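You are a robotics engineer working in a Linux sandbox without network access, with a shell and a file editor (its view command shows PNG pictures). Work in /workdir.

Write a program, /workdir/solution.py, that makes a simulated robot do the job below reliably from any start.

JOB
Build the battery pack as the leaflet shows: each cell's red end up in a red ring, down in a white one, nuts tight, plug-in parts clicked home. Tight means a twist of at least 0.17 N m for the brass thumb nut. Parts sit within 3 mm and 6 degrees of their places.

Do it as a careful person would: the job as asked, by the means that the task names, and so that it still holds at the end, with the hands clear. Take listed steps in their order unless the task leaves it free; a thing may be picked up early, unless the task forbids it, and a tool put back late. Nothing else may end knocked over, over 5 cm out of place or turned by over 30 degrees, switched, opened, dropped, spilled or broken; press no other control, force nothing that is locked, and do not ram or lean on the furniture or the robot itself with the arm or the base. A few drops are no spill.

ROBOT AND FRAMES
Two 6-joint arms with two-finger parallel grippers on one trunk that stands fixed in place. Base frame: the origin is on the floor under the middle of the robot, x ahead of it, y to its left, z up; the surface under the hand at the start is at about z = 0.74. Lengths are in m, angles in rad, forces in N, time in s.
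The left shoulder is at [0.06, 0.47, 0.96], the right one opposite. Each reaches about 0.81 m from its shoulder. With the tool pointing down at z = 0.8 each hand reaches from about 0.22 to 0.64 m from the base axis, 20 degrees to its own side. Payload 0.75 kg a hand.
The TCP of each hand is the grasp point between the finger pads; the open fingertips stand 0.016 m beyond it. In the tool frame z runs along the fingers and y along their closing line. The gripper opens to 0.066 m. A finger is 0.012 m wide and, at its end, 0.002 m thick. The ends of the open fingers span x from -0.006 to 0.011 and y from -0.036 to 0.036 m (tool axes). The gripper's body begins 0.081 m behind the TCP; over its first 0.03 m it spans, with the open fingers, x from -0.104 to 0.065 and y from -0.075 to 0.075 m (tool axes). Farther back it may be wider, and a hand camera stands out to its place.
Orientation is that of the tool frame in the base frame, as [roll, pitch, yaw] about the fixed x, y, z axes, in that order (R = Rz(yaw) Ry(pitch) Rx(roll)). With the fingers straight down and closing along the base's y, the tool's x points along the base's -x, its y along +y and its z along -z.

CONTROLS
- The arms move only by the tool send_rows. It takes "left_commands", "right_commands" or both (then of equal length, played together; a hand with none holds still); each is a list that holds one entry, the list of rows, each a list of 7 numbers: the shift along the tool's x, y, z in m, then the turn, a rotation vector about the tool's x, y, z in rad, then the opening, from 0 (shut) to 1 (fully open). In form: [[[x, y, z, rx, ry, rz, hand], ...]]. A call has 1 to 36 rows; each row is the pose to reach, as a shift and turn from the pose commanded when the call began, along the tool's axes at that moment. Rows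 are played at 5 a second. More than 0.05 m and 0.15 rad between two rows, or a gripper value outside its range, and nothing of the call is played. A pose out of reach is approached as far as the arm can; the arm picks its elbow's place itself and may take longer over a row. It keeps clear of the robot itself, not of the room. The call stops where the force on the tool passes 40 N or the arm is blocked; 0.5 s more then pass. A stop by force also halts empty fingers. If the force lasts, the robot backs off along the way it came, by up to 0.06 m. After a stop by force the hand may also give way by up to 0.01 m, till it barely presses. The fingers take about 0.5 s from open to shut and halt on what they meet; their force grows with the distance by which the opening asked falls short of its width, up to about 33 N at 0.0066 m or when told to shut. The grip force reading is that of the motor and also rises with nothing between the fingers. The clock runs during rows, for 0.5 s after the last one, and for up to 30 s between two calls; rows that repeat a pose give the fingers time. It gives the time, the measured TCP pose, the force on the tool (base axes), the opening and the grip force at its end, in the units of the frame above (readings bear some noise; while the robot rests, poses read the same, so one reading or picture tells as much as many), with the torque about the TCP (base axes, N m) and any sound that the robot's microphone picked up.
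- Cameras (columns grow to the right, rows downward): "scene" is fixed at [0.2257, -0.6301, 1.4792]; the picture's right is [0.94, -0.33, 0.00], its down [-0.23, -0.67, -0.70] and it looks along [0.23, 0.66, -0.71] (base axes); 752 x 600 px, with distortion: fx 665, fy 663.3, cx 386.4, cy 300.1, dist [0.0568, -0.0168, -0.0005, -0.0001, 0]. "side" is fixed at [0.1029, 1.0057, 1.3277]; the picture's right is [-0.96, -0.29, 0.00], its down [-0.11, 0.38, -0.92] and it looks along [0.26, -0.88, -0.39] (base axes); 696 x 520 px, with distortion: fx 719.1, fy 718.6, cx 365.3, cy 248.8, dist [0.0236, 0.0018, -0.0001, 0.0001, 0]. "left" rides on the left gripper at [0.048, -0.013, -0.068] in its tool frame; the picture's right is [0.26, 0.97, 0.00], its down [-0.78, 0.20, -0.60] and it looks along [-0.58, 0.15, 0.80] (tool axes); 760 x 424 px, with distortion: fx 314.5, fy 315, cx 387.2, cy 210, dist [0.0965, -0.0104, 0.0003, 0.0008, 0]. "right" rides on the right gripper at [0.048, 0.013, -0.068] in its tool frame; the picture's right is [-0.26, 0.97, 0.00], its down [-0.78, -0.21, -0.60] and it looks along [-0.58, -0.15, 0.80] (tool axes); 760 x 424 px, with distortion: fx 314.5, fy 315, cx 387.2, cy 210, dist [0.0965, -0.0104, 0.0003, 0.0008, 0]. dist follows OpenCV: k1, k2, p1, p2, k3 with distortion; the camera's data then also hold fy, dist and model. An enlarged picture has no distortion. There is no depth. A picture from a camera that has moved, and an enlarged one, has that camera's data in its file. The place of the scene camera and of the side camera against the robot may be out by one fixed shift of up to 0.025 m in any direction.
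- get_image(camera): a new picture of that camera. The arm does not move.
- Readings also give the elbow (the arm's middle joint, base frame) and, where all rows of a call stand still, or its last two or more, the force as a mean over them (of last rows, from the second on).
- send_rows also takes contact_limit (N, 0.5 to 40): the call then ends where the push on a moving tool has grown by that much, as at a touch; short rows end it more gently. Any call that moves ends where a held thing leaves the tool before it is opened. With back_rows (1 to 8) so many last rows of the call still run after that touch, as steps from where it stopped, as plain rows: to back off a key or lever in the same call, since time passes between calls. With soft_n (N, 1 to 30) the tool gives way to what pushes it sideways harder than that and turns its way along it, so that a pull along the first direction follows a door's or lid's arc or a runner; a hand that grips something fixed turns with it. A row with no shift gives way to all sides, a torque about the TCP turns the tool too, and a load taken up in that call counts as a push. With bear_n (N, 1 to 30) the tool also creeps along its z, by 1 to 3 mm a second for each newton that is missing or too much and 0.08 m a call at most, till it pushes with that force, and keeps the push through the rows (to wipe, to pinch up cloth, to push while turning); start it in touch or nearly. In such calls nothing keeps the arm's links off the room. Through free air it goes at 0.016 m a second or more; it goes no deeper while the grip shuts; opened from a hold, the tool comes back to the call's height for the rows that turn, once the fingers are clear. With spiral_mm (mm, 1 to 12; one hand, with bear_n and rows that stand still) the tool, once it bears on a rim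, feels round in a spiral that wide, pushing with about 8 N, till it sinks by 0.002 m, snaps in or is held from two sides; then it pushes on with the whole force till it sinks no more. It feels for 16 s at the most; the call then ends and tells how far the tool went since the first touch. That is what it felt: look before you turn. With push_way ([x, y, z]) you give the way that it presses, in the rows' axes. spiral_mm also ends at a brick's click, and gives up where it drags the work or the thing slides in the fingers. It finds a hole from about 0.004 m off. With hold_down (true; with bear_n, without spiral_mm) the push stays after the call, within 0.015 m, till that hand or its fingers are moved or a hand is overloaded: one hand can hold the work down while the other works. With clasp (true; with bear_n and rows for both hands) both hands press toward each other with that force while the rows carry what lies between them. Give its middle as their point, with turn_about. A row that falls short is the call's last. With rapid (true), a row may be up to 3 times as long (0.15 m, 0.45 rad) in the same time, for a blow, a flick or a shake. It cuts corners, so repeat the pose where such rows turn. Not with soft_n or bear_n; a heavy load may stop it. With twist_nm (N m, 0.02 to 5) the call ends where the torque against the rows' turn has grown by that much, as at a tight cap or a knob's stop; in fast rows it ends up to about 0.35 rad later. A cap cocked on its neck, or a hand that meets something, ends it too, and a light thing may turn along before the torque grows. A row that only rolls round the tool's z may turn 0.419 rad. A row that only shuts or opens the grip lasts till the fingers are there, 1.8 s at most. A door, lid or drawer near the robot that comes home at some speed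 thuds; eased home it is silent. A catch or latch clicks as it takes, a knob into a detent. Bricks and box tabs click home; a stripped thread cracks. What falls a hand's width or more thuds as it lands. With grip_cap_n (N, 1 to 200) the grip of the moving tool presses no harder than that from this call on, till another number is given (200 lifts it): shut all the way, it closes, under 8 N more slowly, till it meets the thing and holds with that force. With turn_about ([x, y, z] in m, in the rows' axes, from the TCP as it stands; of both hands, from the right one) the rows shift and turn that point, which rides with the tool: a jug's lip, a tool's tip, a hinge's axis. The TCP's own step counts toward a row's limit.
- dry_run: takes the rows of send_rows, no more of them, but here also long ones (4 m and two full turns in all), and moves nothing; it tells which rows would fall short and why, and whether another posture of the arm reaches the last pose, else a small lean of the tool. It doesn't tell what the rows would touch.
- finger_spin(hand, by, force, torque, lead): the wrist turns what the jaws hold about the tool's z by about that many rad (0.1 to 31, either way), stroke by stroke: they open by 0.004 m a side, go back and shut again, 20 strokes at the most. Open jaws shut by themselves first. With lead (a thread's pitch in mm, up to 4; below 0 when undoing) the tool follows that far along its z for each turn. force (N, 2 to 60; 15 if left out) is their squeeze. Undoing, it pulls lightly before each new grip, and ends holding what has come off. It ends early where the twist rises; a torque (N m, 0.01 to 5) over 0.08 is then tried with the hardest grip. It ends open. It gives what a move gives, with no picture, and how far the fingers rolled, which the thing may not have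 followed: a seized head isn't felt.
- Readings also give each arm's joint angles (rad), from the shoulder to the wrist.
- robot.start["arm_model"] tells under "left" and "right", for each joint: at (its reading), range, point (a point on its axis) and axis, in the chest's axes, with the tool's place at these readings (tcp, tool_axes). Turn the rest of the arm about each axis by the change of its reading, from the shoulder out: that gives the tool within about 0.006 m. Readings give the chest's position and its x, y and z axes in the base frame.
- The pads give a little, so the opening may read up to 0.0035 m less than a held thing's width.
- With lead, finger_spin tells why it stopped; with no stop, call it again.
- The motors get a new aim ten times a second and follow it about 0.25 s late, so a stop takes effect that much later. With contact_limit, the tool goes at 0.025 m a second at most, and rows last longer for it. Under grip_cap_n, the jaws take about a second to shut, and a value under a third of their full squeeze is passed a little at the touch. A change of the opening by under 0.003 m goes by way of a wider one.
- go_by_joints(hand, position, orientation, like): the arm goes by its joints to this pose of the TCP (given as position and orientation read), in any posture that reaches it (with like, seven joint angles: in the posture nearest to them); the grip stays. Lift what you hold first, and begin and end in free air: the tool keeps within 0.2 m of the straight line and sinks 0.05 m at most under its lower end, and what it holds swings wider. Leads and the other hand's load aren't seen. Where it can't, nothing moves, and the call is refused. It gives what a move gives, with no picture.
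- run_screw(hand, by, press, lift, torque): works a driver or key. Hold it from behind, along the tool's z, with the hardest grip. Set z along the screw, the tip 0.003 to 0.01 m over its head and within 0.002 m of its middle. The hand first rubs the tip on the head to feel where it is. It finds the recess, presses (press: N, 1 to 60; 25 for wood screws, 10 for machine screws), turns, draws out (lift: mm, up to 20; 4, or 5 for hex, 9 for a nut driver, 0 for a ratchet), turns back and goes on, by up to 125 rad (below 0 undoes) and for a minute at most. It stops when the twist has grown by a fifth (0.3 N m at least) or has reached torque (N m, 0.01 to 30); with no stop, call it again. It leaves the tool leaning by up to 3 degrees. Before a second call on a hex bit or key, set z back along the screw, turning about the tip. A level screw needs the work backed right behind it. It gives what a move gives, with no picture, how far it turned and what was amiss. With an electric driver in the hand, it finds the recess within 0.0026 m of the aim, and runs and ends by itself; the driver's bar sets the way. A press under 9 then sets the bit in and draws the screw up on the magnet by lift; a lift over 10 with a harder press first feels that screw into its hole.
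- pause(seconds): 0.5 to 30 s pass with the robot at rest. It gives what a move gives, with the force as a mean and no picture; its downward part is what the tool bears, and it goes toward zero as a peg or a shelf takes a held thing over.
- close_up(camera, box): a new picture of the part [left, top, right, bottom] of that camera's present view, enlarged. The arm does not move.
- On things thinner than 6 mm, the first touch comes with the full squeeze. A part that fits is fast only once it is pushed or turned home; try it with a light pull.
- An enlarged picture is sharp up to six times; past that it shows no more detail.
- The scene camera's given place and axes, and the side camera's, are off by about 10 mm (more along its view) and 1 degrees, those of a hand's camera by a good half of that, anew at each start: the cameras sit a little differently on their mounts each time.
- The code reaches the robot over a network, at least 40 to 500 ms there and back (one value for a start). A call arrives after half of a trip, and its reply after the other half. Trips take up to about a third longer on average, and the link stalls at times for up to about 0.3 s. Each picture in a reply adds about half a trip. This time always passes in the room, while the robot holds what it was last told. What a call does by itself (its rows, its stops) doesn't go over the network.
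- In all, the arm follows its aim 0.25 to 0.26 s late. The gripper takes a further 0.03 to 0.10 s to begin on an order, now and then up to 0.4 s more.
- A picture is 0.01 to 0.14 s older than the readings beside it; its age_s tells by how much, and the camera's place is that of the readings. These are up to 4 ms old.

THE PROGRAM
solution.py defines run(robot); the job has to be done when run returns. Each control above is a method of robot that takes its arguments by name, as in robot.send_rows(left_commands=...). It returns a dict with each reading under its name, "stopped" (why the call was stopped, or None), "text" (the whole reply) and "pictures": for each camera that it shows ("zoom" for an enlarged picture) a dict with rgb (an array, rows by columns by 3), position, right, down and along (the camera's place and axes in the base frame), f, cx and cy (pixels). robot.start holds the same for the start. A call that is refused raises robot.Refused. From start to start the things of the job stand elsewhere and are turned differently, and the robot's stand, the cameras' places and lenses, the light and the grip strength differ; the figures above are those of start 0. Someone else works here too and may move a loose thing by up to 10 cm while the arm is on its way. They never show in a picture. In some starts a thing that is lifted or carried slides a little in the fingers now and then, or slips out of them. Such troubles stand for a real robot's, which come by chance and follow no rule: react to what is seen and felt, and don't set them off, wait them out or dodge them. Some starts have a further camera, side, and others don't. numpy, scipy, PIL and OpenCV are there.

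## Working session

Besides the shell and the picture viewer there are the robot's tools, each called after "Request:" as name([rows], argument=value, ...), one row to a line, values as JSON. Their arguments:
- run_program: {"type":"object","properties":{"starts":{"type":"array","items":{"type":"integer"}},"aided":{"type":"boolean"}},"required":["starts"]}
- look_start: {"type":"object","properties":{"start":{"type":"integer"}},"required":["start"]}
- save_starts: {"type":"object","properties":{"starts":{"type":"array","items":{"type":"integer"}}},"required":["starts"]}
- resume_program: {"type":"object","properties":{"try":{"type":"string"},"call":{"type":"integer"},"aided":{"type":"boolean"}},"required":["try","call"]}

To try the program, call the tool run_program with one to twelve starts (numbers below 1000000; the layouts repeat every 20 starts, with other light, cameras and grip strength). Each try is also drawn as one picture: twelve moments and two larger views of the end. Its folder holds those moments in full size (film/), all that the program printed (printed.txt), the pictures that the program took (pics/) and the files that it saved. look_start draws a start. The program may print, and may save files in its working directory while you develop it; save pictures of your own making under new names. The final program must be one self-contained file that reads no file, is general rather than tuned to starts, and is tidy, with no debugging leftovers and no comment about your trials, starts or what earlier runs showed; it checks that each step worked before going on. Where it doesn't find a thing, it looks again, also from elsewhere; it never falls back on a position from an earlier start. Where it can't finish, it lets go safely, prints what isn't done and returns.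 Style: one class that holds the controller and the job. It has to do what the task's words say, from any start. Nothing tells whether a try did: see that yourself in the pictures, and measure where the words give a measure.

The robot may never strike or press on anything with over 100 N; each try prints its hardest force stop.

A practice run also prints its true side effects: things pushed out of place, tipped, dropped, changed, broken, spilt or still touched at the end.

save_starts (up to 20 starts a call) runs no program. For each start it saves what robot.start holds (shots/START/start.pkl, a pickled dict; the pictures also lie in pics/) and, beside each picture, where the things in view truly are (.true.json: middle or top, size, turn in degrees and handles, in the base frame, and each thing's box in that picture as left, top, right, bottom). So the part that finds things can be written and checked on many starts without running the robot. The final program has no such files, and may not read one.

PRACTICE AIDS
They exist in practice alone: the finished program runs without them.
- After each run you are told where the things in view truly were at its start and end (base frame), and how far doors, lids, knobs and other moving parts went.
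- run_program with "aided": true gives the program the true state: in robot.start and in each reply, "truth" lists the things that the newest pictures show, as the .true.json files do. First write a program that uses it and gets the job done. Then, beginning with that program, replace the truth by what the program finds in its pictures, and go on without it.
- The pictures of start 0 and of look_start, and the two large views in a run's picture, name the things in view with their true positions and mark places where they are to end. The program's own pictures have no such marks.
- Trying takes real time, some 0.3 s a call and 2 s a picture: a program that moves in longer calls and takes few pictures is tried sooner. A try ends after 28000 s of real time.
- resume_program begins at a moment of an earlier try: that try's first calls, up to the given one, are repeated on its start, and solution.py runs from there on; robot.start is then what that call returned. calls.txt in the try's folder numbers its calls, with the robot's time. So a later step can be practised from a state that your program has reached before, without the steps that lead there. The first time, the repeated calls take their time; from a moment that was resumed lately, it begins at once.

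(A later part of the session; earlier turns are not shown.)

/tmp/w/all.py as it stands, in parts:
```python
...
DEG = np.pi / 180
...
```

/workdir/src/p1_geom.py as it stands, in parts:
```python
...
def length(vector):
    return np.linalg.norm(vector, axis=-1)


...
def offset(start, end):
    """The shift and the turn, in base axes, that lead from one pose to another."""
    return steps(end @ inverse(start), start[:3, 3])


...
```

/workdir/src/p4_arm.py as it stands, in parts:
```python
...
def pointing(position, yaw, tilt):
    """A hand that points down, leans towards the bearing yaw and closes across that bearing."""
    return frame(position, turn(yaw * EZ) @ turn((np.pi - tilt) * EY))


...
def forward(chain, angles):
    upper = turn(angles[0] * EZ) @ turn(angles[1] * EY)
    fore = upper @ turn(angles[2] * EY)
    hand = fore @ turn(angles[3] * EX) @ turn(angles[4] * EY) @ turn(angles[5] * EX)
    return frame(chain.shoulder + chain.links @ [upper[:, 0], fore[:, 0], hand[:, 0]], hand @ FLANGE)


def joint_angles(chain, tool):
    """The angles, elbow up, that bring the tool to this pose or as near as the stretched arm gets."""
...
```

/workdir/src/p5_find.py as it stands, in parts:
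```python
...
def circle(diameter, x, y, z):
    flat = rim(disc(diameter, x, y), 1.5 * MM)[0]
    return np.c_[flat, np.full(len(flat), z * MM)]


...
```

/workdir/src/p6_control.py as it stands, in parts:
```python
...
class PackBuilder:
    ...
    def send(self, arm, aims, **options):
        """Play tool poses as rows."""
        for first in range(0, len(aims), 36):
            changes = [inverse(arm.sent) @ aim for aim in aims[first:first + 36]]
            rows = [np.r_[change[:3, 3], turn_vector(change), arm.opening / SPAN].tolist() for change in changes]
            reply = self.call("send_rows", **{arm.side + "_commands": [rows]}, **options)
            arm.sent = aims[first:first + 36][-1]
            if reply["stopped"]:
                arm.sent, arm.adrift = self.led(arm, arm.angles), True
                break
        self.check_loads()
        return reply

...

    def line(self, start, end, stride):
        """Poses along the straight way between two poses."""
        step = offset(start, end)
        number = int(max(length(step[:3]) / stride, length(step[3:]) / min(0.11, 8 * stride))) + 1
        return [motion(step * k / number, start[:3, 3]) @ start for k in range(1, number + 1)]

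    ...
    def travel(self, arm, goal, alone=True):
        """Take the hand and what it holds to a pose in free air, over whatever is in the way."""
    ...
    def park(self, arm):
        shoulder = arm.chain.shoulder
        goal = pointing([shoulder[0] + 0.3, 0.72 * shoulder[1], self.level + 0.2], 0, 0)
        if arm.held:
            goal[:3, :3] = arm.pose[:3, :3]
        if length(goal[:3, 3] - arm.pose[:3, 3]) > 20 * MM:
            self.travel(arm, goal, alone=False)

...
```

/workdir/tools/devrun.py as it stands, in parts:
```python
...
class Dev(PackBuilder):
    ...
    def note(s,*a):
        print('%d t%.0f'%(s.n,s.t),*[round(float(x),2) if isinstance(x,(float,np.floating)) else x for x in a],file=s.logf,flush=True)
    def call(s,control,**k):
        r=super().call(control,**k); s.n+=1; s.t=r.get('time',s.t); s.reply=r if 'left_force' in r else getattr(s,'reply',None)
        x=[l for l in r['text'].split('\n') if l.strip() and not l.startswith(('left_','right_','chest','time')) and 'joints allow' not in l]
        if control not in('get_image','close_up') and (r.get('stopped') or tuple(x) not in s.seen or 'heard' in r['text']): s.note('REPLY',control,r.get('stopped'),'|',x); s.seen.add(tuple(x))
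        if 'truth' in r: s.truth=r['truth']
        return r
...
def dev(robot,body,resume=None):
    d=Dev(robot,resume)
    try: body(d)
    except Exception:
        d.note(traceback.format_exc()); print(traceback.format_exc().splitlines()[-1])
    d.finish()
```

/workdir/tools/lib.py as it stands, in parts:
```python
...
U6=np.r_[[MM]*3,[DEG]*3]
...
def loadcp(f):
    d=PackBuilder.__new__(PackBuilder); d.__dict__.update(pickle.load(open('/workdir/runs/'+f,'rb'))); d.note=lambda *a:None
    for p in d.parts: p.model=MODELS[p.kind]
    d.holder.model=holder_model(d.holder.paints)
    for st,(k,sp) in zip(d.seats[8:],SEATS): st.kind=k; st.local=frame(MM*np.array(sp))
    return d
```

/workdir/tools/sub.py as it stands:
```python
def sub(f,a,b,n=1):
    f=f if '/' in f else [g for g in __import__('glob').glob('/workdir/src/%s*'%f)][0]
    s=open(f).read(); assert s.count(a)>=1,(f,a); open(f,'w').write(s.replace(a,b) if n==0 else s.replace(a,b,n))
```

```bash
cd /workdir; awk '$1>=1025' runs/032_start20/log.txt | grep -v "base v" | cut -c1-125 | head -120
```

```text
1026 t2345 pack v1026 0.6 212 [ 1.4 -0.8 -1.4  0.4 -0.3  0.2] [0.2 0.1 0.2 0.1 0.1 0.1]
1027 t2345 pack v1027 0.98 123 [-1.1  0.9  0.6  0.1  0.3 -0.2] [0.  0.1 0.1 0.2 0.2 0.1]
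1027 t2345 fit v1026 fuse 0.46 24 [-0.  -0.9 -3.4 -5.8 -0.4  0.1] [0.1 0.  0.1 0.3 0.1 0.1]
1027 t2345 grip [7.5 0.  6.3] [-36.1  -0.  -44.5]
1028 t2349   step right 2.0 [-0.3 -0.5  5.1 -3.7  1.1  0.6] [2.8, 3.0, 1.9]
1029 t2350   step right 2.83 [ 0.2  0.3  6.7 -2.8  1.2  1. ] [-0.5, -0.1, 0.8]
1029 t2350 entry
1030 t2352   step right 5.91 [-0.2  0.6 10.3 -2.3  1.4  1.1] [-8.5, -5.6, 1.3]
1031 t2353   step right 5.64 [ 1.3  0.7  7.8 -1.6  1.5  1.4] [-1.3, -1.1, 2.9]
1032 t2355   step right 4.28 [-0.3  1.9  5.9 -1.4  1.6  1.5] [3.3, 2.3, 4.6]
1033 t2357   step right 3.26 [-0.1  2.2  4.9 -0.7  1.8  1.5] [2.8, 2.6, 8.3]
1034 t2358   step right 2.67 [ 0.7  2.7  5.  -0.   1.7  1.3] [-2.3, -1.2, 8.0]
1035 t2360   step right 2.74 [ 0.6  2.2  4.9 -0.6  1.3  1.3] [-4.3, -0.9, 9.8]
1035 t2360 entered 4.86
1040 t2370 pack v1040 0.69 253 [ 0.8 -0.3 -0.7 -0.   0.  -0. ] [0.2 0.1 0.2 0.1 0.1 0.1]
1041 t2370 pack v1041 0.7 107 [-0.7  0.3  0.5 -0.2  0.4  0.3] [0.  0.2 0.1 0.2 0.2 0.1]
1041 t2370 fit v1040 fuse 0.44 26 [-0.   0.1 -1.3  0.   0.   0. ] [0.1 0.1 0.1 0.6 0.1 0.1]
1041 t2370 fit v1040 fuse 0.62 17 [ 0.  -0.5  2.7 10.   0.6  0. ] [0.1 0.1 0.2 0.8 0.1 0.1]
1041 t2370 grip [4. 0. 5.] [-27.8  -0.  -50.1]
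1042 t2375   step right 10.0 [ 1.2  1.4 13.3  0.3 -0.5  0.1] [-15.5, -12.9, -1.3]
1043 t2376   step right 10.0 [-1.9 -0.   0.1  0.1  0.2  0.3] [-0.9, -1.0, 2.2]
1045 t2378 pack v1045 0.63 217 [ 1.5 -0.7 -1.5  0.4 -0.1  0.2] [0.2 0.1 0.2 0.1 0.1 0.1]
1046 t2378 pack v1046 0.95 117 [-1.2  0.3  0.6  0.1  0.3 -0.2] [0.  0.1 0.1 0.2 0.2 0.1]
1046 t2378 fit v1045 fuse 0.28 10 [ 0.   0.8  5.6  2.   0.1 -0. ] [0.1 0.1 0.3 0.6 0.1 0.1]
1046 t2378 fit v1045 fuse 0.69 38 [ -0.   -0.6  -3.3 -11.   -0.8   0.1] [0.1 0.  0.1 0.3 0.1 0.1]
1046 t2378 grip [8.  0.  6.7] [-36.9  -0.  -43.8]
1047 t2382   step right 4.1 [ 0.8 -2.  17.5 -7.3  1.7  0.7] [-4.7, -3.2, -3.4]
1048 t2384   step right 9.64 [-0.8 -0.2  4.1 -0.2 -0.1  0.2] [16.1, 11.7, -2.1]
1049 t2385   step right 2.5 [-1.5  0.8  1.5  0.2 -0.1 -0.3] [6.5, 6.0, 2.4]
1050 t2387   step right 2.0 [-1.4  0.8  1.5  0.2 -0.1 -0.3] [-9.7, -5.6, 1.2]
1051 t2388   step right 2.0 [-1.5  0.9  1.5  0.3 -0.1 -0.1] [-6.3, -2.9, 1.4]
1051 t2388 entry
1052 t2390   step right 3.05 [-1.5  0.9  5.4  0.3 -0.1 -0.1] [-1.4, -1.0, 2.1]
1053 t2391   step right 2.99 [-1.5  1.3  5.3  0.4 -0.1  0.1] [-4.3, -2.2, 2.8]
1054 t2393   step right 2.89 [-1.3  1.7  3.7  0.6 -0.2 -0.1] [2.5, 1.7, 6.8]
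1055 t2394   step right 2.5 [-1.2  1.7  3.7  0.7 -0.3  0.2] [1.0, -0.6, 8.6]
1056 t2396   step right 2.5 [-0.9  1.7  3.4  0.7 -0.2 -0.2] [1.1, 1.8, 8.9]
1057 t2397   step right 2.5 [-0.8  1.7  2.6  0.7 -0.2 -0.2] [-4.6, -3.5, 9.3]
1057 t2397 entered 2.61
1062 t2407 pack v1062 0.7 265 [ 1.2  0.1 -0.9  0.2 -0.  -0.2] [0.2 0.1 0.2 0.1 0.1 0.1]
1063 t2407 pack v1063 0.68 104 [-1.   0.4  0.2 -0.2  0.3  0.2] [0.  0.2 0.1 0.2 0.2 0.1]
1063 t2407 fit v1062 fuse 0.44 25 [ 0.   0.  -1.   0.5  0.   0. ] [0.1 0.1 0.1 0.6 0.1 0.1]
1063 t2407 fit v1062 fuse 0.44 25 [ 0.   0.  -1.1  0.6  0.   0. ] [0.1 0.1 0.1 0.7 0.1 0.1]
1063 t2407 TROUBLE the fuse is not seen in the fingers
1067 t2418 fit v1067 holder 0.56 600 [-0.1 -0.1 -0.  -0.   0.  -0.2] [0.1 0.1 0.  0.  0.  0.1]
1067 t2418 SEAT fuse [-36.    8.   10.3] 1.0
1071 t2438 pack v1071 0.65 225 [ 0.8 -0.3 -0.9  0.   0.  -0.1] [0.2 0.1 0.2 0.1 0.1 0.1]
1072 t2438 pack v1072 0.71 110 [-0.9  0.4  0.4  0.   0.3  0.2] [0.  0.2 0.1 0.2 0.1 0.1]
1072 t2438 fit v1071 fuse 0.46 26 [ 0.  -0.3 -0.6  1.1  0.1 -0. ] [0.1 0.1 0.1 0.5 0.1 0.1]
1072 t2438 grip [8.3 0.  7.1] [-36.   -0.  -44.5]
1073 t2442   step right 7.12 [-2.7 -0.6 -2.9  0.1  0.4  0.4] [3.6, 2.7, 3.3]
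1075 t2443 pack v1075 0.6 203 [ 0.7 -0.2 -0.9 -0.   0.  -0.3] [0.2 0.1 0.2 0.1 0.1 0.1]
1076 t2443 pack v1076 0.9 126 [-0.7 -0.1  0.6  0.   0.3  0.2] [0.  0.1 0.1 0.2 0.1 0.1]
1076 t2443 fit v1075 fuse 0.78 47 [-0.   0.2  0.5 -0.7 -0.  -0. ] [0.1 0.1 0.1 0.3 0.1 0.1]
1076 t2443 grip [8.  0.  6.7] [-36.6  -0.  -44.1]
1077 t2447   step right 4.49 [-1.   1.4  6.8  0.2  0.2  0.1] [2.7, 1.8, 3.8]
1078 t2449   step right 3.76 [ 0.8 -1.7  2.3 -0.1  0.3 -0.2] [-0.1, -1.2, 2.4]
1079 t2450   step right 2.26 [ 2.  -1.4  0.6 -0.   0.2 -0.5] [3.7, 2.6, 5.7]
1079 t2450 entry
1080 t2452   step right 2.51 [ 2.2 -0.9  4.4  0.1 -0.1 -0.4] [3.4, 2.2, 6.4]
1081 t2453   step right 2.5 [ 2.6 -0.1  4.3  0.5 -0.5  0.1] [-3.7, -2.9, 6.8]
1082 t2455   step right 2.5 [ 2.3  0.3  4.2  0.7 -0.3 -0.2] [4.3, 2.7, 8.7]
1082 t2455 entered 4.18
1087 t2465 pack v1087 0.71 248 [ 0.6 -0.2 -0.8  0.1  0.  -0.1] [0.2 0.1 0.2 0.1 0.1 0.1]
1088 t2465 pack v1088 0.71 113 [-0.7  0.3  0.5 -0.2  0.1  0.2] [0.1 0.2 0.1 0.2 0.2 0.1]
1088 t2465 fit v1087 fuse 0.45 25 [ 0.  -0.1 -1.   0.4  0.   0. ] [0.1 0.1 0.1 0.6 0.1 0.1]
1088 t2465 fit v1087 fuse 0.45 25 [ 0.  -0.1 -1.1  0.6  0.   0. ] [0.1 0.1 0.1 0.7 0.1 0.1]
1088 t2465 TROUBLE the fuse is not seen in the fingers
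1092 t2475 fit v1092 holder 0.57 661 [ 0.1  0.3 -0.  -0.   0.  -0.2] [0.1 0.1 0.  0.  0.  0.1]
1092 t2475 SEAT fuse [-36.    8.   10.3] 1.0
1096 t2494 pack v1096 0.65 228 [ 0.5 -0.4 -0.7  0.   0.  -0.1] [0.2 0.1 0.2 0.1 0.1 0.1]
1097 t2494 pack v1097 0.72 107 [-0.9  0.   0.4 -0.   0.3  0.2] [0.  0.2 0.1 0.2 0.1 0.1]
1097 t2494 fit v1096 fuse 0.44 26 [ 0.  -0.3 -0.6  0.6  0.  -0. ] [0.1 0.1 0.1 0.6 0.1 0.1]
1097 t2494 fit v1096 fuse 0.44 26 [ 0.  -0.3 -0.6  0.8  0.1 -0. ] [0.1 0.1 0.1 0.6 0.1 0.1]
1097 t2494 TROUBLE the fuse is not seen in the fingers
1101 t2504 fit v1101 holder 0.57 608 [ 0.3  0.2  0.  -0.   0.  -0.1] [0.1 0.1 0.  0.  0.  0.1]
1101 t2504 SEAT fuse [-36.    8.   10.3] 1.0
1105 t2525 pack v1105 0.67 232 [ 0.6 -0.4 -0.9  0.3 -0.1  0.2] [0.2 0.1 0.2 0.1 0.1 0.1]
1106 t2525 pack v1106 0.75 114 [-1.1  0.4  0.4  0.1  0.3  0. ] [0.  0.2 0.1 0.2 0.1 0.1]
1106 t2525 fit v1105 fuse 0.49 28 [ 0.  -0.4 -0.6  0.4  0.  -0. ] [0.1 0.1 0.1 0.5 0.1 0.1]
1106 t2525 grip [8.6 0.  7. ] [-36.3  -0.  -44.3]
1107 t2529   step right 6.3 [ 1.1 -1.  -0.5 -0.2  0.2 -0.3] [4.0, 2.2, 3.2]
1109 t2530 pack v1109 0.63 220 [ 0.9 -0.1 -0.6  0.   0.1 -0.2] [0.2 0.1 0.2 0.1 0.1 0.1]
1110 t2530 pack v1110 0.82 120 [-0.6 -0.1  0.5  0.1  0.3  0.2] [0.  0.1 0.1 0.2 0.2 0.1]
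1110 t2530 fit v1109 fuse 0.81 38 [ 0.   0.   0.5 -0.5 -0.   0. ] [0.1 0.1 0.1 0.3 0.1 0.1]
1110 t2530 grip [8.3 0.  6.5] [-36.7  -0.  -44. ]
1111 t2534   step right 5.88 [-1.3 -0.1  6.2 -0.5  0.5  0.2] [0.8, 0.6, 2.5]
1112 t2536   step right 3.4 [-1.2  0.3  3.1 -0.   0.2  0.4] [1.7, 2.1, 2.8]
1113 t2537   step right 2.5 [-0.8  0.5  1.4 -0.   0.2  0.2] [1.4, 0.9, 3.5]
1114 t2539   step right 2.0 [-0.8  0.9  1.   0.   0.1  0.1] [0.2, 0.6, 3.6]
1115 t2540   step right 2.0 [-0.9  1.3  0.5  0.1  0.2  0.2] [-1.7, -1.0, 4.8]
1115 t2540 entry
1116 t2542   step right 2.5 [-0.9  1.5  4.1  0.3  0.2  0.1] [3.4, 2.5, 4.3]
1117 t2543   step right 2.5 [-0.4  1.6  3.6  0.4  0.2  0.1] [2.2, 1.4, 7.6]
1118 t2545   step right 2.5 [-0.4  1.6  3.5  0.5  0.2  0.1] [-6.2, -4.2, 8.7]
1118 t2545 entered 3.51
1123 t2555 pack v1123 0.69 260 [ 0.5 -0.1 -0.7  0.1  0.  -0.2] [0.2 0.1 0.2 0.1 0.1 0.1]
1124 t2555 pack v1124 0.71 109 [-0.8  0.3  0.5 -0.2  0.3  0.2] [0.  0.2 0.1 0.2 0.2 0.1]
1124 t2555 fit v1123 fuse 0.43 24 [-0.   0.1 -0.6  0.7  0.  -0. ] [0.1 0.1 0.1 0.6 0.1 0.1]
1124 t2555 fit v1123 fuse 0.66 17 [ 0.  -0.6  3.5 10.4  0.7  0. ] [0.1 0.1 0.2 0.8 0.1 0.1]
1124 t2555 grip [4.3 0.  4.7] [-28.1  -0.  -49.9]
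1125 t2559   step right 10.0 [-0.3  2.9 14.   0.6 -0.5 -0.1] [-15.5, -13.0, -1.8]
1126 t2561   step right 10.0 [-2.8 -0.3  0.1 -0.5  0.4  0.1] [-1.8, -1.5, 2.1]
1128 t2562 pack v1128 0.6 207 [ 0.7 -0.1 -0.7  0.1  0.1 -0.2] [0.2 0.1 0.2 0.1 0.1 0.1]
1129 t2562 pack v1129 0.96 119 [-0.5 -0.3  0.6  0.1  0.3  0.1] [0.  0.1 0.1 0.2 0.2 0.1]
1129 t2562 fit v1128 fuse 0.29 8 [ 0.   0.7  4.8  2.   0.1 -0. ] [0.1 0.1 0.3 1.  0.1 0.1]
1129 t2562 fit v1128 fuse 0.32 9 [ 0.   0.7  4.8  2.9  0.2 -0. ] [0.1 0.1 0.3 0.9 0.1 0.1]
1129 t2562 TROUBLE the fuse is not seen in the fingers
1134 t2575 fit v1134 holder 0.56 662 [ 0.   0.5 -0.  -0.   0.  -0.2] [0.1 0.1 0.  0.  0.  0.1]
1134 t2575 SEAT fuse [-36.    8.   10.3] 1.0
1138 t2595 pack v1138 0.66 230 [ 1.5 -1.  -1.6  0.2 -0.2  0.2] [0.2 0.1 0.2 0.1 0.1 0.1]
1139 t2595 pack v1139 0.82 116 [-1.5  0.8  0.6  0.1  0.3  0. ] [0.  0.1 0.1 0.2 0.2 0.1]
1139 t2595 fit v1138 fuse 0.63 13 [ 0.  -0.3  0.3 -1.2 -0.1  0. ] [0.1 0.1 0.2 1.4 0.1 0.1]
1139 t2595 grip [4.7 0.  4.2] [-29.2  -0.  -49.3]
1140 t2599   step right 7.87 [-0.8 -0.3  0.3 -1.1  0.7 -0.2] [-2.4, -3.0, 1.7]
1142 t2600 pack v1142 0.63 218 [ 0.7 -0.2 -1.   0.3 -0.   0. ] [0.2 0.1 0.2 0.1 0.1 0.1]
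1143 t2600 pack v1143 0.92 110 [-0.8  0.3  0.6  0.1  0.2 -0.1] [0.  0.1 0.1 0.2 0.2 0.1]
1143 t2600 fit v1142 fuse 0.43 10 [-0.  -0.  -0.2  2.8  0.2 -0.1] [0.1 0.1 0.1 0.9 0.1 0.1]
1143 t2600 fit v1142 fuse 0.57 12 [ 0.  -0.8 -0.6  8.3  0.5 -0.2] [0.1 0.1 0.2 0.7 0.1 0.1]
1143 t2600 TROUBLE the fuse is not seen in the fingers
```

```bash
cd /workdir; cat > tools/t.py <<'E'
exec(open('/workdir/tools/lib.py').read())
np.set_printoptions(precision=1,suppress=True,linewidth=250)
for run in ['032_start20','032_start21','032_start26','032_start28','032_start32']:
    d=loadcp(run+'/cp_prepared.pkl'); T=pickle.load(open('runs/%s/trace.pkl'%run,'rb'))
    for side in ('right',):
        arm=d.left if side=='left' else d.right
        R=[]
        for t in T:
            if t['side']!=side or not t['free']: continue
            q=joint_angles(arm.chain,t['sent']); p=forward(arm.chain,t['end'])
            if abs(t['F'][2])>5: continue
            R.append(np.r_[q-t['end'],t['end']-t['start'],length(p[:2,3]-arm.chain.shoulder[:2]),len(t['path'])])
        R=np.array(R); print(run,side,len(R))
        for nm,sel in (('fine',(R[:,13]==2)&(R[:,12]>.5)),('long',(R[:,13]>2)&(R[:,12]>.5))):
          s=''
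          for j in range(6):
            for sg in (1,-1):
                m=sel&(sg*R[:,6+j]>1.5e-3); e=R[m,j]*1e3
                s+=' %5.1f±%3.1f(%3d)'%(np.median(e),1.48*np.median(abs(e-np.median(e))),m.sum()) if m.sum()>3 else ' '*15
            s+=' |'
          print(nm,s)
E
python3 tools/t.py
```

```text
032_start20 right 337
fine    1.2±2.8( 37)  -3.0±1.7( 25) |  -9.4±5.9(140) -19.0±20.3(  9) |  -4.0±5.7(107) -13.2±7.3( 27) |   3.5±5.8( 80)  -1.5±5.2( 38) |  -3.8±10.2(  7)  -4.8±5.0(158) |   1.2±3.4( 43)  -0.7±6.1( 97) |
long    1.4±2.1( 50)  -2.5±1.8( 52) |  -9.8±6.6( 69)  -5.1±3.9( 43) | -13.1±11.8( 51) -15.4±7.9( 62) |   5.0±4.5( 72)  -1.1±5.2( 40) |   1.2±6.8( 35)   0.9±7.0( 79) |   3.8±3.5( 43)  -3.9±3.8( 68) |
032_start21 right 233
fine    2.4±1.6( 34)  -1.5±1.2( 15) |  -6.4±3.5(120) -31.4±2.4(  4) |  -4.3±5.4( 85) -11.7±5.1( 24) |   3.9±4.6( 51)   0.5±3.8( 17) |                 -4.2±4.3(127) |  -0.1±3.1( 29)   0.2±3.9( 67) |
long    1.9±2.1( 41)   1.5±4.5( 14) |  -4.2±3.3( 51) -37.5±7.5( 12) |  -4.7±6.3( 19) -14.3±5.6( 44) |   5.5±4.7( 34)  -4.3±3.6( 26) |   0.2±3.5( 25)  -1.4±5.4( 38) |   4.1±3.6( 30)  -0.7±5.9( 32) |
032_start26 right 230
fine    2.6±2.0( 29)  -1.3±1.4( 15) |  -7.8±3.4(112)                |  -2.1±4.5( 77) -10.8±8.3( 27) |   3.1±3.6( 65)   0.6±3.8( 20) |                 -3.4±5.5(127) |   1.3±3.9( 23)  -0.4±4.3( 64) |
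long    0.8±2.5( 39)  -1.0±1.6( 15) |  -6.8±2.9( 52) -36.7±1.6(  8) |   1.8±5.2( 18) -14.3±4.6( 41) |   9.1±7.3( 29)  -0.7±3.9( 30) |   3.2±5.2( 20)  -4.2±5.0( 40) |   3.1±5.4( 28)  -4.7±6.4( 29) |
032_start28 right 305
fine    2.3±1.5( 27)  -2.2±1.2( 17) | -10.3±2.8(147)                |  -2.7±4.4(107) -11.4±7.1( 27) |   3.0±5.4( 83)   1.1±3.5( 21) |  -7.7±0.8(  4)  -3.9±4.7(155) |   0.8±3.4( 28)  -0.4±5.2( 94) |
long    1.7±2.1( 54)  -1.1±1.4( 27) |  -9.1±3.5( 79) -40.5±2.8( 24) |  -1.3±4.5( 39) -14.5±5.0( 64) |   6.1±3.9( 59)  -1.3±3.7( 43) |   2.4±4.7( 40)  -3.5±4.4( 63) |   4.8±3.7( 41)  -0.2±5.0( 58) |
032_start32 right 228
fine    2.3±3.0( 23)  -2.6±1.7( 11) |  -7.0±3.5(110)                |  -7.2±6.4( 80)  -9.8±9.3( 30) |   2.4±3.0( 57)   0.7±2.6( 21) |  -0.6±2.9(  4)  -1.2±5.3(122) |   0.3±3.7( 25)  -0.8±4.1( 61) |
long    1.8±2.1( 39)  -1.3±4.8( 15) |  -5.5±3.8( 54) -38.4±5.4(  9) |  -1.5±8.0( 13) -17.8±8.3( 50) |   7.7±3.6( 32)  -1.3±3.2( 28) |   4.9±5.6( 26)  -2.2±4.6( 37) |   4.0±5.1( 28)  -2.5±3.9( 34) |
```

```bash
cd /workdir; cp solution.py tools/wrapper.py; cat > solution.py <<'E'
exec(open('/workdir/tools/devrun.py').read())
def body(d):
    arm=d.right; rng=np.random.default_rng(1); out=[]
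    d.park(d.left)
    base=pointing([0.507,-0.01,0.95],50*DEG,33*DEG)
    way=np.array([1,1,1,1,-1,1.])
    for variant in ('plain','shoulder','roll','joints','plain3'):
        d.travel(arm,base); q=joint_angles(arm.chain,arm.sent)+way*np.array([6,30,25,12,12,12])*1e-3
        d.send(arm,[forward(arm.chain,q)]*3)
        for k in range(22):
            q=q+way*rng.uniform([0.5,2,2,1,1,1],[2,4,5,4,4,4])*1e-3; P=forward(arm.chain,q); t=d.t
            if variant=='plain': d.send(arm,[P,P])
            if variant=='plain3': d.send(arm,[P]*6)
            if variant=='shoulder': d.send(arm,[forward(arm.chain,q-np.array([0,.012,0,0,0,0])),P,P])
            if variant=='roll': d.send(arm,[forward(arm.chain,q-np.array([0,0,0,0,0,.04])),P,P])
            if variant=='joints':
                d.call('go_by_joints',hand='right',position=P[:3,3].tolist(),like=arm.joints,orientation=Rotation.from_matrix(P[:3,:3]).as_euler('xyz').tolist()); arm.sent=P
            out.append((variant,q,arm.angles,d.t-t)); d.note(variant,(q-arm.angles)*1e3,d.t-t)
    pickle.dump(out,open('exp.pkl','wb'))
def run(robot): dev(robot,body)
E
```

```text
(no output)
```

Request:
run_program(starts=[20])

```text
start 20: the program ran to its end; ended at 75 s after 52 calls; force stops 0; side effects: none; picture: runs/033_start20/film.png
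truly, at the start (base frame, m): teal lithium cell middle [0.375, 0.245, 0.757], turned 90.0 degrees; teal lithium cell middle [0.375, 0.195, 0.757], turned 90.0 degrees; teal lithium cell middle [0.375, 0.145, 0.757], turned 90.0 degrees; teal lithium cell middle [0.375, 0.095, 0.757], turned 90.0 degrees; teal lithium cell middle [0.475, 0.245, 0.757], turned 90.0 degrees; teal lithium cell middle [0.475, 0.195, 0.757], turned 90.0 degrees; teal lithium cell middle [0.475, 0.145, 0.757], turned 90.0 degrees; teal lithium cell middle [0.475, 0.095, 0.757], turned 90.0 degrees; cell spacer grid middle [0.365, -0.272, 0.769], turned -90.0 degrees; copper contact plate middle [0.585, 0.225, 0.756], turned -90.0 degrees; copper contact plate middle [0.585, 0.14, 0.756], turned -90.0 degrees; battery pack cover middle [0.46, -0.272, 0.767], turned -90.0 degrees; brass thumb nut middle [0.555, 0.078, 0.754], turned 90.0 degrees; brass thumb nut middle [0.61, 0.078, 0.754], turned 90.0 degrees; green temperature probe middle [0.57, -0.262, 0.772], turned -90.0 degrees; blue blade fuse middle [0.57, -0.21, 0.761], turned -90.0 degrees
truly, at the end (base frame, m): teal lithium cell middle [0.375, 0.245, 0.757], turned 90.0 degrees; teal lithium cell middle [0.375, 0.195, 0.757], turned 90.0 degrees; teal lithium cell middle [0.375, 0.145, 0.757], turned 90.0 degrees; teal lithium cell middle [0.375, 0.095, 0.757], turned 90.0 degrees; teal lithium cell middle [0.475, 0.245, 0.757], turned 90.0 degrees; teal lithium cell middle [0.475, 0.195, 0.757], turned 90.0 degrees; teal lithium cell middle [0.475, 0.145, 0.757], turned 90.0 degrees; teal lithium cell middle [0.475, 0.095, 0.757], turned 90.0 degrees; cell spacer grid middle [0.365, -0.272, 0.769], turned -90.0 degrees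; copper contact plate middle [0.585, 0.225, 0.756], turned -90.0 degrees; copper contact plate middle [0.585, 0.14, 0.756], turned -90.0 degrees; battery pack cover middle [0.46, -0.272, 0.767], turned -90.0 degrees; brass thumb nut middle [0.555, 0.078, 0.754], turned 90.0 degrees; brass thumb nut middle [0.61, 0.078, 0.754], turned 90.0 degrees; green temperature probe middle [0.57, -0.262, 0.772], turned -90.0 degrees; blue blade fuse middle [0.57, -0.21, 0.761], turned -90.0 degrees
Refused: row 1 steps farther than a row can; nothing moved
```

```bash
cd /workdir; cat > tools/e.py <<'E'
exec(open('tools/sub.py').read())
sub('p6','''        """Play tool poses as rows."""
''','''        """Play tool poses as rows, with more between them where they lie too far apart."""
        aims = [pose for last, aim in zip([arm.sent] + aims, aims) for pose in self.line(last, aim, 48 * MM, 0.145)]
''')
sub('p6','''    def line(self, start, end, stride):''','''    def line(self, start, end, stride, swing=None):''')
sub('p6','''length(step[3:]) / min(0.11, 8 * stride)))''','''length(step[3:]) / (swing or min(0.11, 8 * stride))))''')
E
python3 tools/e.py; grep plain runs/033_start20/log.txt | cut -c1-100
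```

```text
6 t10 plain [ 0.5 -8.3  2.4  5.4 -6.5 -4.2] 1.3
7 t12 plain [ 1.5 -8.3  2.   8.3 -6.8 -4.8] 1.3
8 t13 plain [ 1.1 -4.9 -6.9  8.8 -0.2 -2.1] 1.3
9 t14 plain [ 2.  -8.1 -4.4  3.2 -7.7  2.4] 1.3
10 t15 plain [ 2.1 -5.2 -5.9  5.5 -1.4  4.9] 1.3
11 t17 plain [ 3.1 -2.8 -7.3  2.   1.   1.1] 1.3
12 t18 plain [ 3.4 -3.7 -4.1  2.5 -4.9  4.7] 1.3
13 t19 plain [ 2.8 -7.8 -2.7  6.3 -3.4  5.8] 1.3
14 t21 plain [ 2.8 -9.6 -0.4  1.9 -4.4 -0.3] 1.3
15 t22 plain [ 1.3 -9.1  0.9  4.  -4.1  1.4] 1.3
16 t23 plain [  0.9 -12.2   2.2   5.8  -4.7   2.4] 1.3
17 t24 plain [ 2.3 -8.4  1.7  2.2 -3.8  3.4] 1.3
18 t26 plain [ 1.4 -9.5  2.5  4.5 -5.8 -4.9] 1.3
19 t27 plain [ 2.3 -7.3 -2.4  6.  -1.6 -3.3] 1.3
20 t28 plain [ 1.6 -7.2 -9.3  8.2  3.8 -3.4] 1.3
21 t30 plain [ 1.7 -7.3 -8.3  3.8  0.  -3.4] 1.3
22 t31 plain [ 0.7 -7.5 -5.5  7.9 -2.  -3.2] 1.4
23 t32 plain [ 2.3 -4.7 -8.6  3.6 -0.3 -2.6] 1.3
24 t34 plain [ 2.8 -4.  -6.1  4.5 -3.1  1.2] 1.2
25 t35 plain [ 3.2 -8.1 -5.6  3.5 -4.1  4. ] 1.4
26 t36 plain [ 3.8 -9.1 -8.5  3.5 -3.2  1.5] 1.2
27 t38 plain [ 2.3 -7.  -5.2  5.4 -3.1  4.3] 1.4
```

Request:
run_program(starts=[20])

```text
start 20: the program ran to its end; ended at 189 s after 123 calls; force stops 0; side effects: none; picture: runs/034_start20/film.png
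truly, at the start (base frame, m): teal lithium cell middle [0.375, 0.245, 0.757], turned 90.0 degrees; teal lithium cell middle [0.375, 0.195, 0.757], turned 90.0 degrees; teal lithium cell middle [0.375, 0.145, 0.757], turned 90.0 degrees; teal lithium cell middle [0.375, 0.095, 0.757], turned 90.0 degrees; teal lithium cell middle [0.475, 0.245, 0.757], turned 90.0 degrees; teal lithium cell middle [0.475, 0.195, 0.757], turned 90.0 degrees; teal lithium cell middle [0.475, 0.145, 0.757], turned 90.0 degrees; teal lithium cell middle [0.475, 0.095, 0.757], turned 90.0 degrees; cell spacer grid middle [0.365, -0.272, 0.769], turned -90.0 degrees; copper contact plate middle [0.585, 0.225, 0.756], turned -90.0 degrees; copper contact plate middle [0.585, 0.14, 0.756], turned -90.0 degrees; battery pack cover middle [0.46, -0.272, 0.767], turned -90.0 degrees; brass thumb nut middle [0.555, 0.078, 0.754], turned 90.0 degrees; brass thumb nut middle [0.61, 0.078, 0.754], turned 90.0 degrees; green temperature probe middle [0.57, -0.262, 0.772], turned -90.0 degrees; blue blade fuse middle [0.57, -0.21, 0.761], turned -90.0 degrees
truly, at the end (base frame, m): teal lithium cell middle [0.375, 0.245, 0.757], turned 90.0 degrees; teal lithium cell middle [0.375, 0.195, 0.757], turned 90.0 degrees; teal lithium cell middle [0.375, 0.145, 0.757], turned 90.0 degrees; teal lithium cell middle [0.375, 0.095, 0.757], turned 90.0 degrees; teal lithium cell middle [0.475, 0.245, 0.757], turned 90.0 degrees; teal lithium cell middle [0.475, 0.195, 0.757], turned 90.0 degrees; teal lithium cell middle [0.475, 0.145, 0.757], turned 90.0 degrees; teal lithium cell middle [0.475, 0.095, 0.757], turned 90.0 degrees; cell spacer grid middle [0.365, -0.272, 0.769], turned -90.0 degrees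; copper contact plate middle [0.585, 0.225, 0.756], turned -90.0 degrees; copper contact plate middle [0.585, 0.14, 0.756], turned -90.0 degrees; battery pack cover middle [0.46, -0.272, 0.767], turned -90.0 degrees; brass thumb nut middle [0.555, 0.078, 0.754], turned 90.0 degrees; brass thumb nut middle [0.61, 0.078, 0.754], turned 90.0 degrees; green temperature probe middle [0.57, -0.262, 0.772], turned -90.0 degrees; blue blade fuse middle [0.57, -0.21, 0.761], turned -90.0 degrees
```

```bash
cd /workdir; cat > tools/t.py <<'E'
exec(open('/workdir/tools/lib.py').read())
np.set_printoptions(precision=1,suppress=True,linewidth=250)
run=sys.argv[1]
O=pickle.load(open('runs/%s/exp.pkl'%run,'rb')); arm=pickle.load(open('runs/%s/cp_end.pkl'%run,'rb'))['right']
for v in dict.fromkeys(o[0] for o in O):
    R=[o for o in O if o[0]==v][2:]; e=np.array([o[1]-o[2] for o in R]); m=e.mean(0)
    c=np.array([offset(forward(arm.chain,o[1]-m),forward(arm.chain,o[2]))/U6 for o in R])
    print(v,'mean',m*1e3,'std',e.std(0)*1e3,'cart',c.std(0).round(2).tolist(),np.mean([o[3] for o in R]))
E
python3 tools/t.py 034_start20; grep joints runs/034_start20/log.txt | cut -c1-100 | tail -22
```

```text
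plain mean [ 2.2 -7.3 -4.3  4.4 -2.6  1.9] std [1.1 2.3 2.7 2.4 3.  3.3] cart [0.56, 0.54, 1.29, 0.13, 0.17, 0.12] 1.315
shoulder mean [ 2.5 -8.9 -3.6  1.6 -2.9  1.8] std [0.9 1.9 2.9 2.  3.1 2.7] cart [0.56, 0.58, 1.52, 0.18, 0.16, 0.11] 1.5100000000000002
roll mean [ 2.9 -8.3 -2.8  3.  -4.7  3.2] std [0.6 1.7 3.4 1.5 3.3 2.9] cart [0.37, 0.4, 1.11, 0.11, 0.13, 0.13] 1.515
joints mean [ 2.9 -7.  -3.6  4.4 -2.1  1.9] std [0.9 1.6 2.8 2.9 3.5 3.6] cart [0.43, 0.32, 1.09, 0.15, 0.15, 0.13] 1.114999999999999
plain3 mean [ 2.1 -6.7 -6.3  3.7 -1.6  1.9] std [0.9 1.9 3.8 2.5 2.7 3.5] cart [0.65, 0.59, 1.32, 0.14, 0.15, 0.14] 2.1049999999999995
78 t116 joints [ 3.6 -5.8 -9.5  0.5  3.8  8.7] 1.1
79 t117 joints [  2.3 -10.   -5.    3.8  -2.5  -1.1] 1.1
80 t118 joints [  3.4  -7.  -11.5   4.7   4.7   0.9] 1.1
81 t119 joints [ 4.5 -5.2 -6.6  1.6  2.3  4.1] 1.2
82 t120 joints [ 2.1 -6.2 -4.   5.3  0.2  1.4] 1.1
83 t121 joints [ 2.8 -7.4  0.   7.2 -3.   3.2] 1.1
84 t122 joints [ 3.6 -9.6 -2.9  2.4 -6.3  5.3] 1.1
85 t124 joints [ 2.6 -7.8 -1.1  5.9 -6.3  5. ] 1.1
86 t125 joints [ 3.7 -6.  -2.4  5.4 -2.   6.1] 1.1
87 t126 joints [ 1.  -9.6 -1.2  9.2 -6.6 -7.2] 1.1
88 t127 joints [ 2.  -5.8 -2.2  7.2 -4.9 -1.9] 1.1
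89 t128 joints [ 2.1 -4.5 -7.2  7.2  3.8 -1.6] 1.1
90 t129 joints [ 2.7 -6.5 -4.7  1.2 -0.6  0.1] 1.1
91 t130 joints [ 4.  -5.5 -5.5  1.2  0.6  3.3] 1.1
92 t131 joints [ 2.5 -5.7 -5.3  1.7  0.6  2.5] 1.1
93 t132 joints [ 2.6 -6.3 -0.5  6.  -3.1  2.8] 1.1
94 t134 joints [ 4.2 -7.9  0.6 -2.4 -6.   8.7] 1.2
95 t135 joints [ 3.5 -5.5 -3.3  2.  -5.   6.9] 1.1
96 t136 joints [ 3.  -5.5 -6.3  4.1  1.1 -1.1] 1.1
97 t137 joints [ 2.9 -9.7 -1.8  5.3 -2.4  0.9] 1.1
98 t138 joints [ 1.4 -8.9 -3.4  9.3 -1.5 -2.7] 1.2
99 t139 joints [ 2.1 -9.5 -2.6  3.9 -7.2  2. ] 1.1
```

```bash
cd /workdir; cat > tools/t.py <<'E'
exec(open('/workdir/tools/lib.py').read())
O=pickle.load(open('runs/034_start20/exp.pkl','rb'))
W,H=520,400; M=np.full((2*H,3*W,3),255,np.uint8)
for j in range(6):
    q=np.array([o[1][j] for o in O]); a=np.array([o[2][j] for o in O]); 
    im=M[j//3*H:(j//3+1)*H,j%3*W:(j%3+1)*W]
    f=lambda x,y:(int(20+(x-q.min())/np.ptp(q)*(W-40)),int(H-20-(y-a.min())/np.ptp(a)*(H-40)))
    for k,c in enumerate([(200,0,0),(0,0,220),(0,150,0),(0,0,0),(200,0,200)]):
        P=np.array([f(x,y) for x,y in zip(q[22*k:22*k+22],a[22*k:22*k+22])]); cv2.polylines(im,[P],False,c,1,cv2.LINE_AA)
        for p in P: cv2.circle(im,tuple(map(int,p)),2,c,-1)
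    cv2.putText(im,'j%d range %.0f mrad'%(j,np.ptp(q)*1e3),(150,20),0,.6,(0,0,0))
cv2.imwrite('v/m.png',M)
E
python3 tools/t.py
```

```text
(no output)
```

View /workdir/v/m.png

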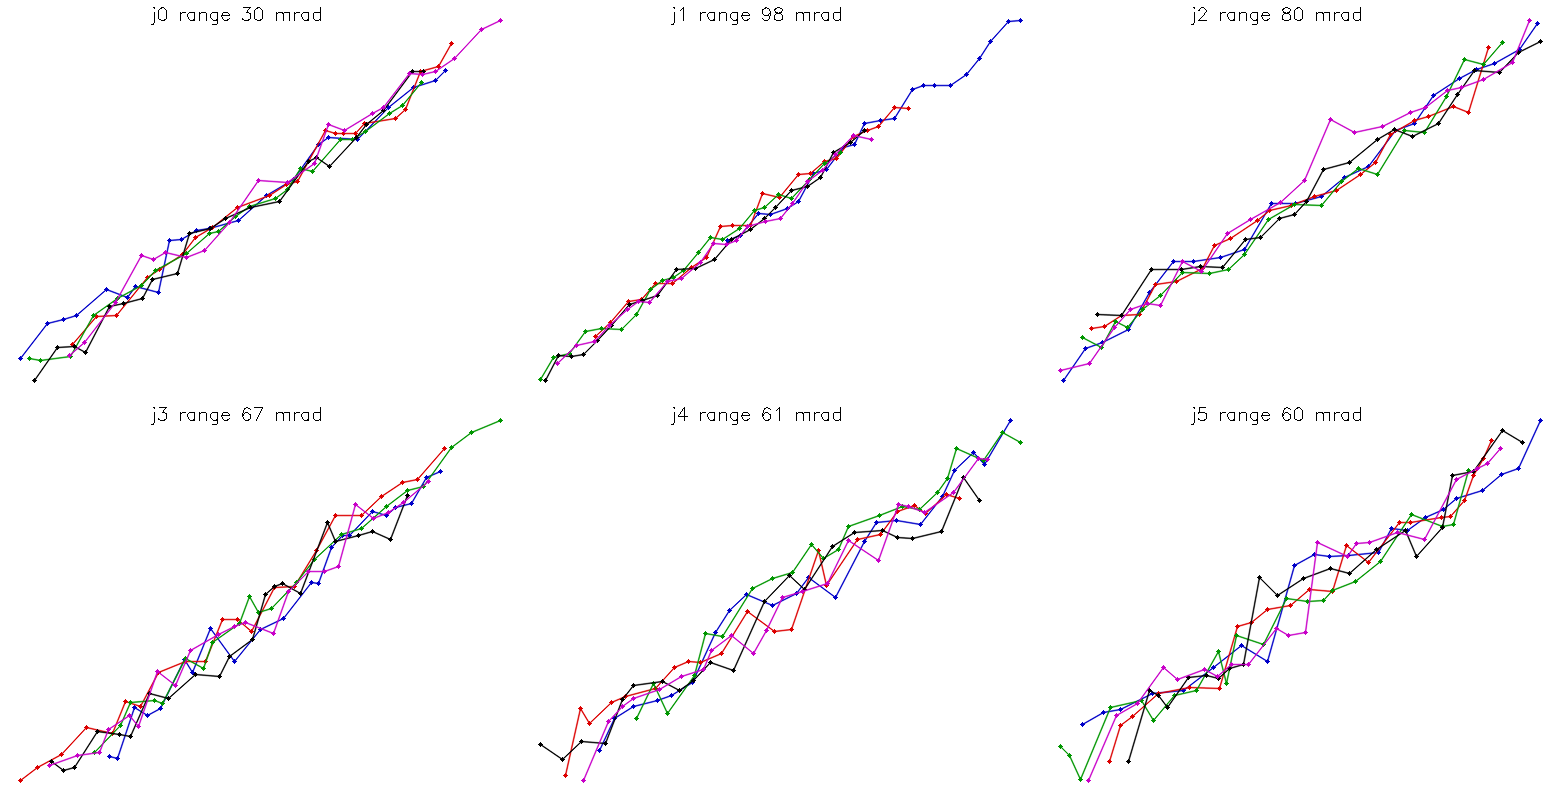

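```bash
cd /workdir; python3 - <<'E'
s=open('solution.py').read()
s=s.replace("('plain','shoulder','roll','joints','plain3')","('plain','shoulder','joints')").replace("out.append((variant,q,arm.angles,d.t-t))","out.append((variant,q,arm.angles,d.t-t,arm.joints,d.reply['right_position'],d.reply['right_orientation'],d.reply['right_elbow']))")
s=s.replace("    pickle.dump(out","    for k in range(4): r=d.call('pause',seconds=.5); d.note(r['right_position'],r['right_orientation'],r['right_joint angles'],r['right_elbow'])\n    pickle.dump(out")
open('solution.py','w').write(s)
E
```

```text
(no output)
```

Request:
run_program(starts=[20])

```text
start 20: the program ran to its end; ended at 108 s after 79 calls; force stops 0; side effects: none; picture: runs/035_start20/film.png
truly, at the start (base frame, m): teal lithium cell middle [0.375, 0.245, 0.757], turned 90.0 degrees; teal lithium cell middle [0.375, 0.195, 0.757], turned 90.0 degrees; teal lithium cell middle [0.375, 0.145, 0.757], turned 90.0 degrees; teal lithium cell middle [0.375, 0.095, 0.757], turned 90.0 degrees; teal lithium cell middle [0.475, 0.245, 0.757], turned 90.0 degrees; teal lithium cell middle [0.475, 0.195, 0.757], turned 90.0 degrees; teal lithium cell middle [0.475, 0.145, 0.757], turned 90.0 degrees; teal lithium cell middle [0.475, 0.095, 0.757], turned 90.0 degrees; cell spacer grid middle [0.365, -0.272, 0.769], turned -90.0 degrees; copper contact plate middle [0.585, 0.225, 0.756], turned -90.0 degrees; copper contact plate middle [0.585, 0.14, 0.756], turned -90.0 degrees; battery pack cover middle [0.46, -0.272, 0.767], turned -90.0 degrees; brass thumb nut middle [0.555, 0.078, 0.754], turned 90.0 degrees; brass thumb nut middle [0.61, 0.078, 0.754], turned 90.0 degrees;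 green temperature probe middle [0.57, -0.262, 0.772], turned -90.0 degrees; blue blade fuse middle [0.57, -0.21, 0.761], turned -90.0 degrees
truly, at the end (base frame, m): teal lithium cell middle [0.375, 0.245, 0.757], turned 90.0 degrees; teal lithium cell middle [0.375, 0.195, 0.757], turned 90.0 degrees; teal lithium cell middle [0.375, 0.145, 0.757], turned 90.0 degrees; teal lithium cell middle [0.375, 0.095, 0.757], turned 90.0 degrees; teal lithium cell middle [0.475, 0.245, 0.757], turned 90.0 degrees; teal lithium cell middle [0.475, 0.195, 0.757], turned 90.0 degrees; teal lithium cell middle [0.475, 0.145, 0.757], turned 90.0 degrees; teal lithium cell middle [0.475, 0.095, 0.757], turned 90.0 degrees; cell spacer grid middle [0.365, -0.272, 0.769], turned -90.0 degrees; copper contact plate middle [0.585, 0.225, 0.756], turned -90.0 degrees; copper contact plate middle [0.585, 0.14, 0.756], turned -90.0 degrees; battery pack cover middle [0.46, -0.272, 0.767], turned -90.0 degrees; brass thumb nut middle [0.555, 0.078, 0.754], turned 90.0 degrees; brass thumb nut middle [0.61, 0.078, 0.754], turned 90.0 degrees; green temperature probe middle [0.57, -0.262, 0.772], turned -90.0 degrees; blue blade fuse middle [0.57, -0.21, 0.761], turned -90.0 degrees
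```

```bash
cd /workdir; tail -5 runs/035_start20/log.txt; cat > tools/t.py <<'E'
exec(open('/workdir/tools/lib.py').read())
np.set_printoptions(precision=1,suppress=True,linewidth=250)
run=sys.argv[1]
O=pickle.load(open('runs/%s/exp.pkl'%run,'rb')); arm=pickle.load(open('runs/%s/cp_end.pkl'%run,'rb'))['right']
J=np.array([o[4] for o in O])[:,[0,1,3,4,5,6]]; A=np.array([o[2] for o in O]); Q=np.array([o[1] for o in O])
sg=np.array([np.sign(np.corrcoef(J[:,j],A[:,j])[0,1]) for j in range(6)]); print(sg)
J=J*sg; off=(A-J).mean(0); print(off.round(4).tolist()); J=J+off
for k in range(3):
    s=slice(22*k+2,22*k+22); print(O[22*k][0],'derived-joints',(A-J)[s].std(0)*1e3,'cmd-joints',(Q-J)[s].std(0)*1e3,'cmd-derived',(Q-A)[s].std(0)*1e3)
c=np.array([offset(forward(arm.chain,a),forward(arm.chain,j))/U6 for a,j in zip(A,J)]); print(c.std(0).round(2).tolist())
for i in range(2,22): print((Q[i]-Q[i-1])*1e3,(J[i]-J[i-1])*1e3,(A[i]-A[i-1])*1e3)
E
python3 tools/t.py 035_start20
```

```text
76 t103 [0.4761, -0.0046, 0.8992] [3.028, 0.489, -2.372] [0.812, 0.705, 0.0, 1.121, 0.129, 0.829, -0.051] [0.2251, -0.296, 1.15]
77 t105 [0.476, -0.0046, 0.8988] [3.027, 0.487, -2.372] [0.812, 0.705, 0.0, 1.121, 0.129, 0.829, -0.051] [0.2251, -0.296, 1.15]
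78 t106 [0.4758, -0.0047, 0.8984] [3.027, 0.487, -2.372] [0.812, 0.705, 0.0, 1.121, 0.129, 0.829, -0.051] [0.2251, -0.296, 1.15]
79 t108 [0.4757, -0.0047, 0.8981] [3.027, 0.487, -2.372] [0.812, 0.707, 0.0, 1.121, 0.129, 0.829, -0.051] [0.2251, -0.296, 1.15]
79 t108 CHECKPOINT end time 107.6 real 96 cpu 1
[1. 1. 1. 1. 1. 1.]
[-0.0003, -1.3752, -0.1957, 0.0002, -0.001, 0.0003]
plain derived-joints [0.7 0.9 1.1 0.7 1.1 1.1] cmd-joints [1.7 1.8 3.4 2.7 2.2 3.6] cmd-derived [1.3 2.  3.5 2.6 2.3 4.1]
shoulder derived-joints [0.7 0.6 1.2 0.9 1.  1. ] cmd-joints [0.9 1.8 4.  2.7 3.1 2.6] cmd-derived [0.9 1.8 4.5 2.6 3.2 2.8]
joints derived-joints [0.6 0.6 1.2 1.2 1.4 1.3] cmd-joints [0.9 2.  2.  2.2 3.2 2.7] cmd-derived [0.8 1.9 2.6 2.6 3.8 3.2]
[0.33, 0.3, 0.38, 0.06, 0.04, 0.06]
[ 1.   3.6  2.9  2.4 -1.4  2.2] [ 4.  3.  4.  0. -3.  4.] [ 2.5  4.4  2.9  1.5 -3.3  3.4]
[ 0.8  2.5  4.3  1.8 -2.5  3.9] [ 5.  2.  5. -3. -2. 15.] [ 4.9 -1.   8.  -4.6 -2.8 17.3]
[ 1.9  3.4  3.6  1.8 -1.5  3.9] [ 0.  2.  3.  0. -2.  0.] [ 0.   4.6  2.3  0.5 -1.8 -1.4]
[ 1.3  2.2  3.9  3.3 -2.8  3.8] [  0.   1.  14.  10. -10.   0.] [-0.2 -0.3 13.4 10.6 -9.8  0.1]
[ 0.6  3.1  3.4  1.2 -2.9  3.6] [0. 7. 0. 0. 3. 2.] [ 0.4  7.6 -0.8 -1.   4.1  1.1]
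[ 1.4  2.5  4.5  2.5 -2.5  3.3] [ 0.  0.  2.  4. -3.  0.] [ 0.4  0.   2.8  4.1 -3.8  1. ]
[ 0.7  3.6  4.   3.4 -1.6  3.4] [ 0.  6.  2.  3. -4. 12.] [ 0.1  6.1  3.   3.9 -4.8 12. ]
[ 0.8  2.2  4.6  3.6 -3.6  2.4] [2. 5. 0. 0. 0. 4.] [ 2.8  6.2 -1.5 -1.9  2.   5.6]
[ 0.9  2.   3.9  3.2 -3.5  1.8] [ 1.  2.  5.  5. -7.  0.] [ 0.3 -0.2  6.   6.5 -7.7 -2. ]
[ 0.8  3.3  4.4  3.9 -1.5  2.4] [0. 3. 2. 9. 2. 0.] [ 0.8  2.9  2.1  7.8 -0.2  2.6]
[ 1.8  2.8  3.8  1.1 -3.   3.8] [ 0.  0. 14.  0. -9.  0.] [ 0.2  1.  13.7  0.7 -7.7 -0.9]
[ 1.7  3.8  4.   1.7 -3.3  1.6] [4. 4. 0. 2. 0. 3.] [ 2.3  3.8 -1.4  3.2  1.6  0.9]
[ 1.7  2.1  4.5  1.5 -2.1  2. ] [ 2.  1.  7.  0. -2.  2.] [ 2.4  2.9  5.1 -1.2 -2.3  2.8]
[ 1.5  2.4  3.2  1.  -1.8  2.3] [ 1.  2.  2.  0. -5.  2.] [ 2.3 -0.4  5.2  0.5 -5.9  1.2]
[ 0.7  3.3  3.1  3.2 -3.   2.3] [0. 2. 3. 0. 0. 2.] [ 0.1  2.6  2.3 -0.   0.1  0.2]
[ 1.8  3.3  4.4  2.  -2.6  1.6] [2. 5. 2. 9. 0. 0.] [ 0.9  3.8  3.4  7.5 -0.5  2. ]
[ 2.   2.5  2.8  1.2 -1.8  3.3] [ 0.  2.  5.  0. -3.  0.] [ 0.8  2.   5.9  0.  -3.9  0.4]
[ 1.5  2.3  3.1  2.3 -3.   2.4] [ 5.  3.  5.  0. -5. 12.] [ 3.8  5.1  3.5  1.1 -2.9 12.4]
[ 1.4  3.7  4.2  2.1 -2.3  2.1] [0. 6. 4. 0. 0. 2.] [ 0.8  4.5  5.6  0.3 -4.1  0.3]
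[ 0.7  2.4  2.9  1.9 -1.9  2.7] [ 0.  0.  5.  5. -4.  0.] [ 0.7  0.8  3.1  3.8 -2.3  2.4]
```

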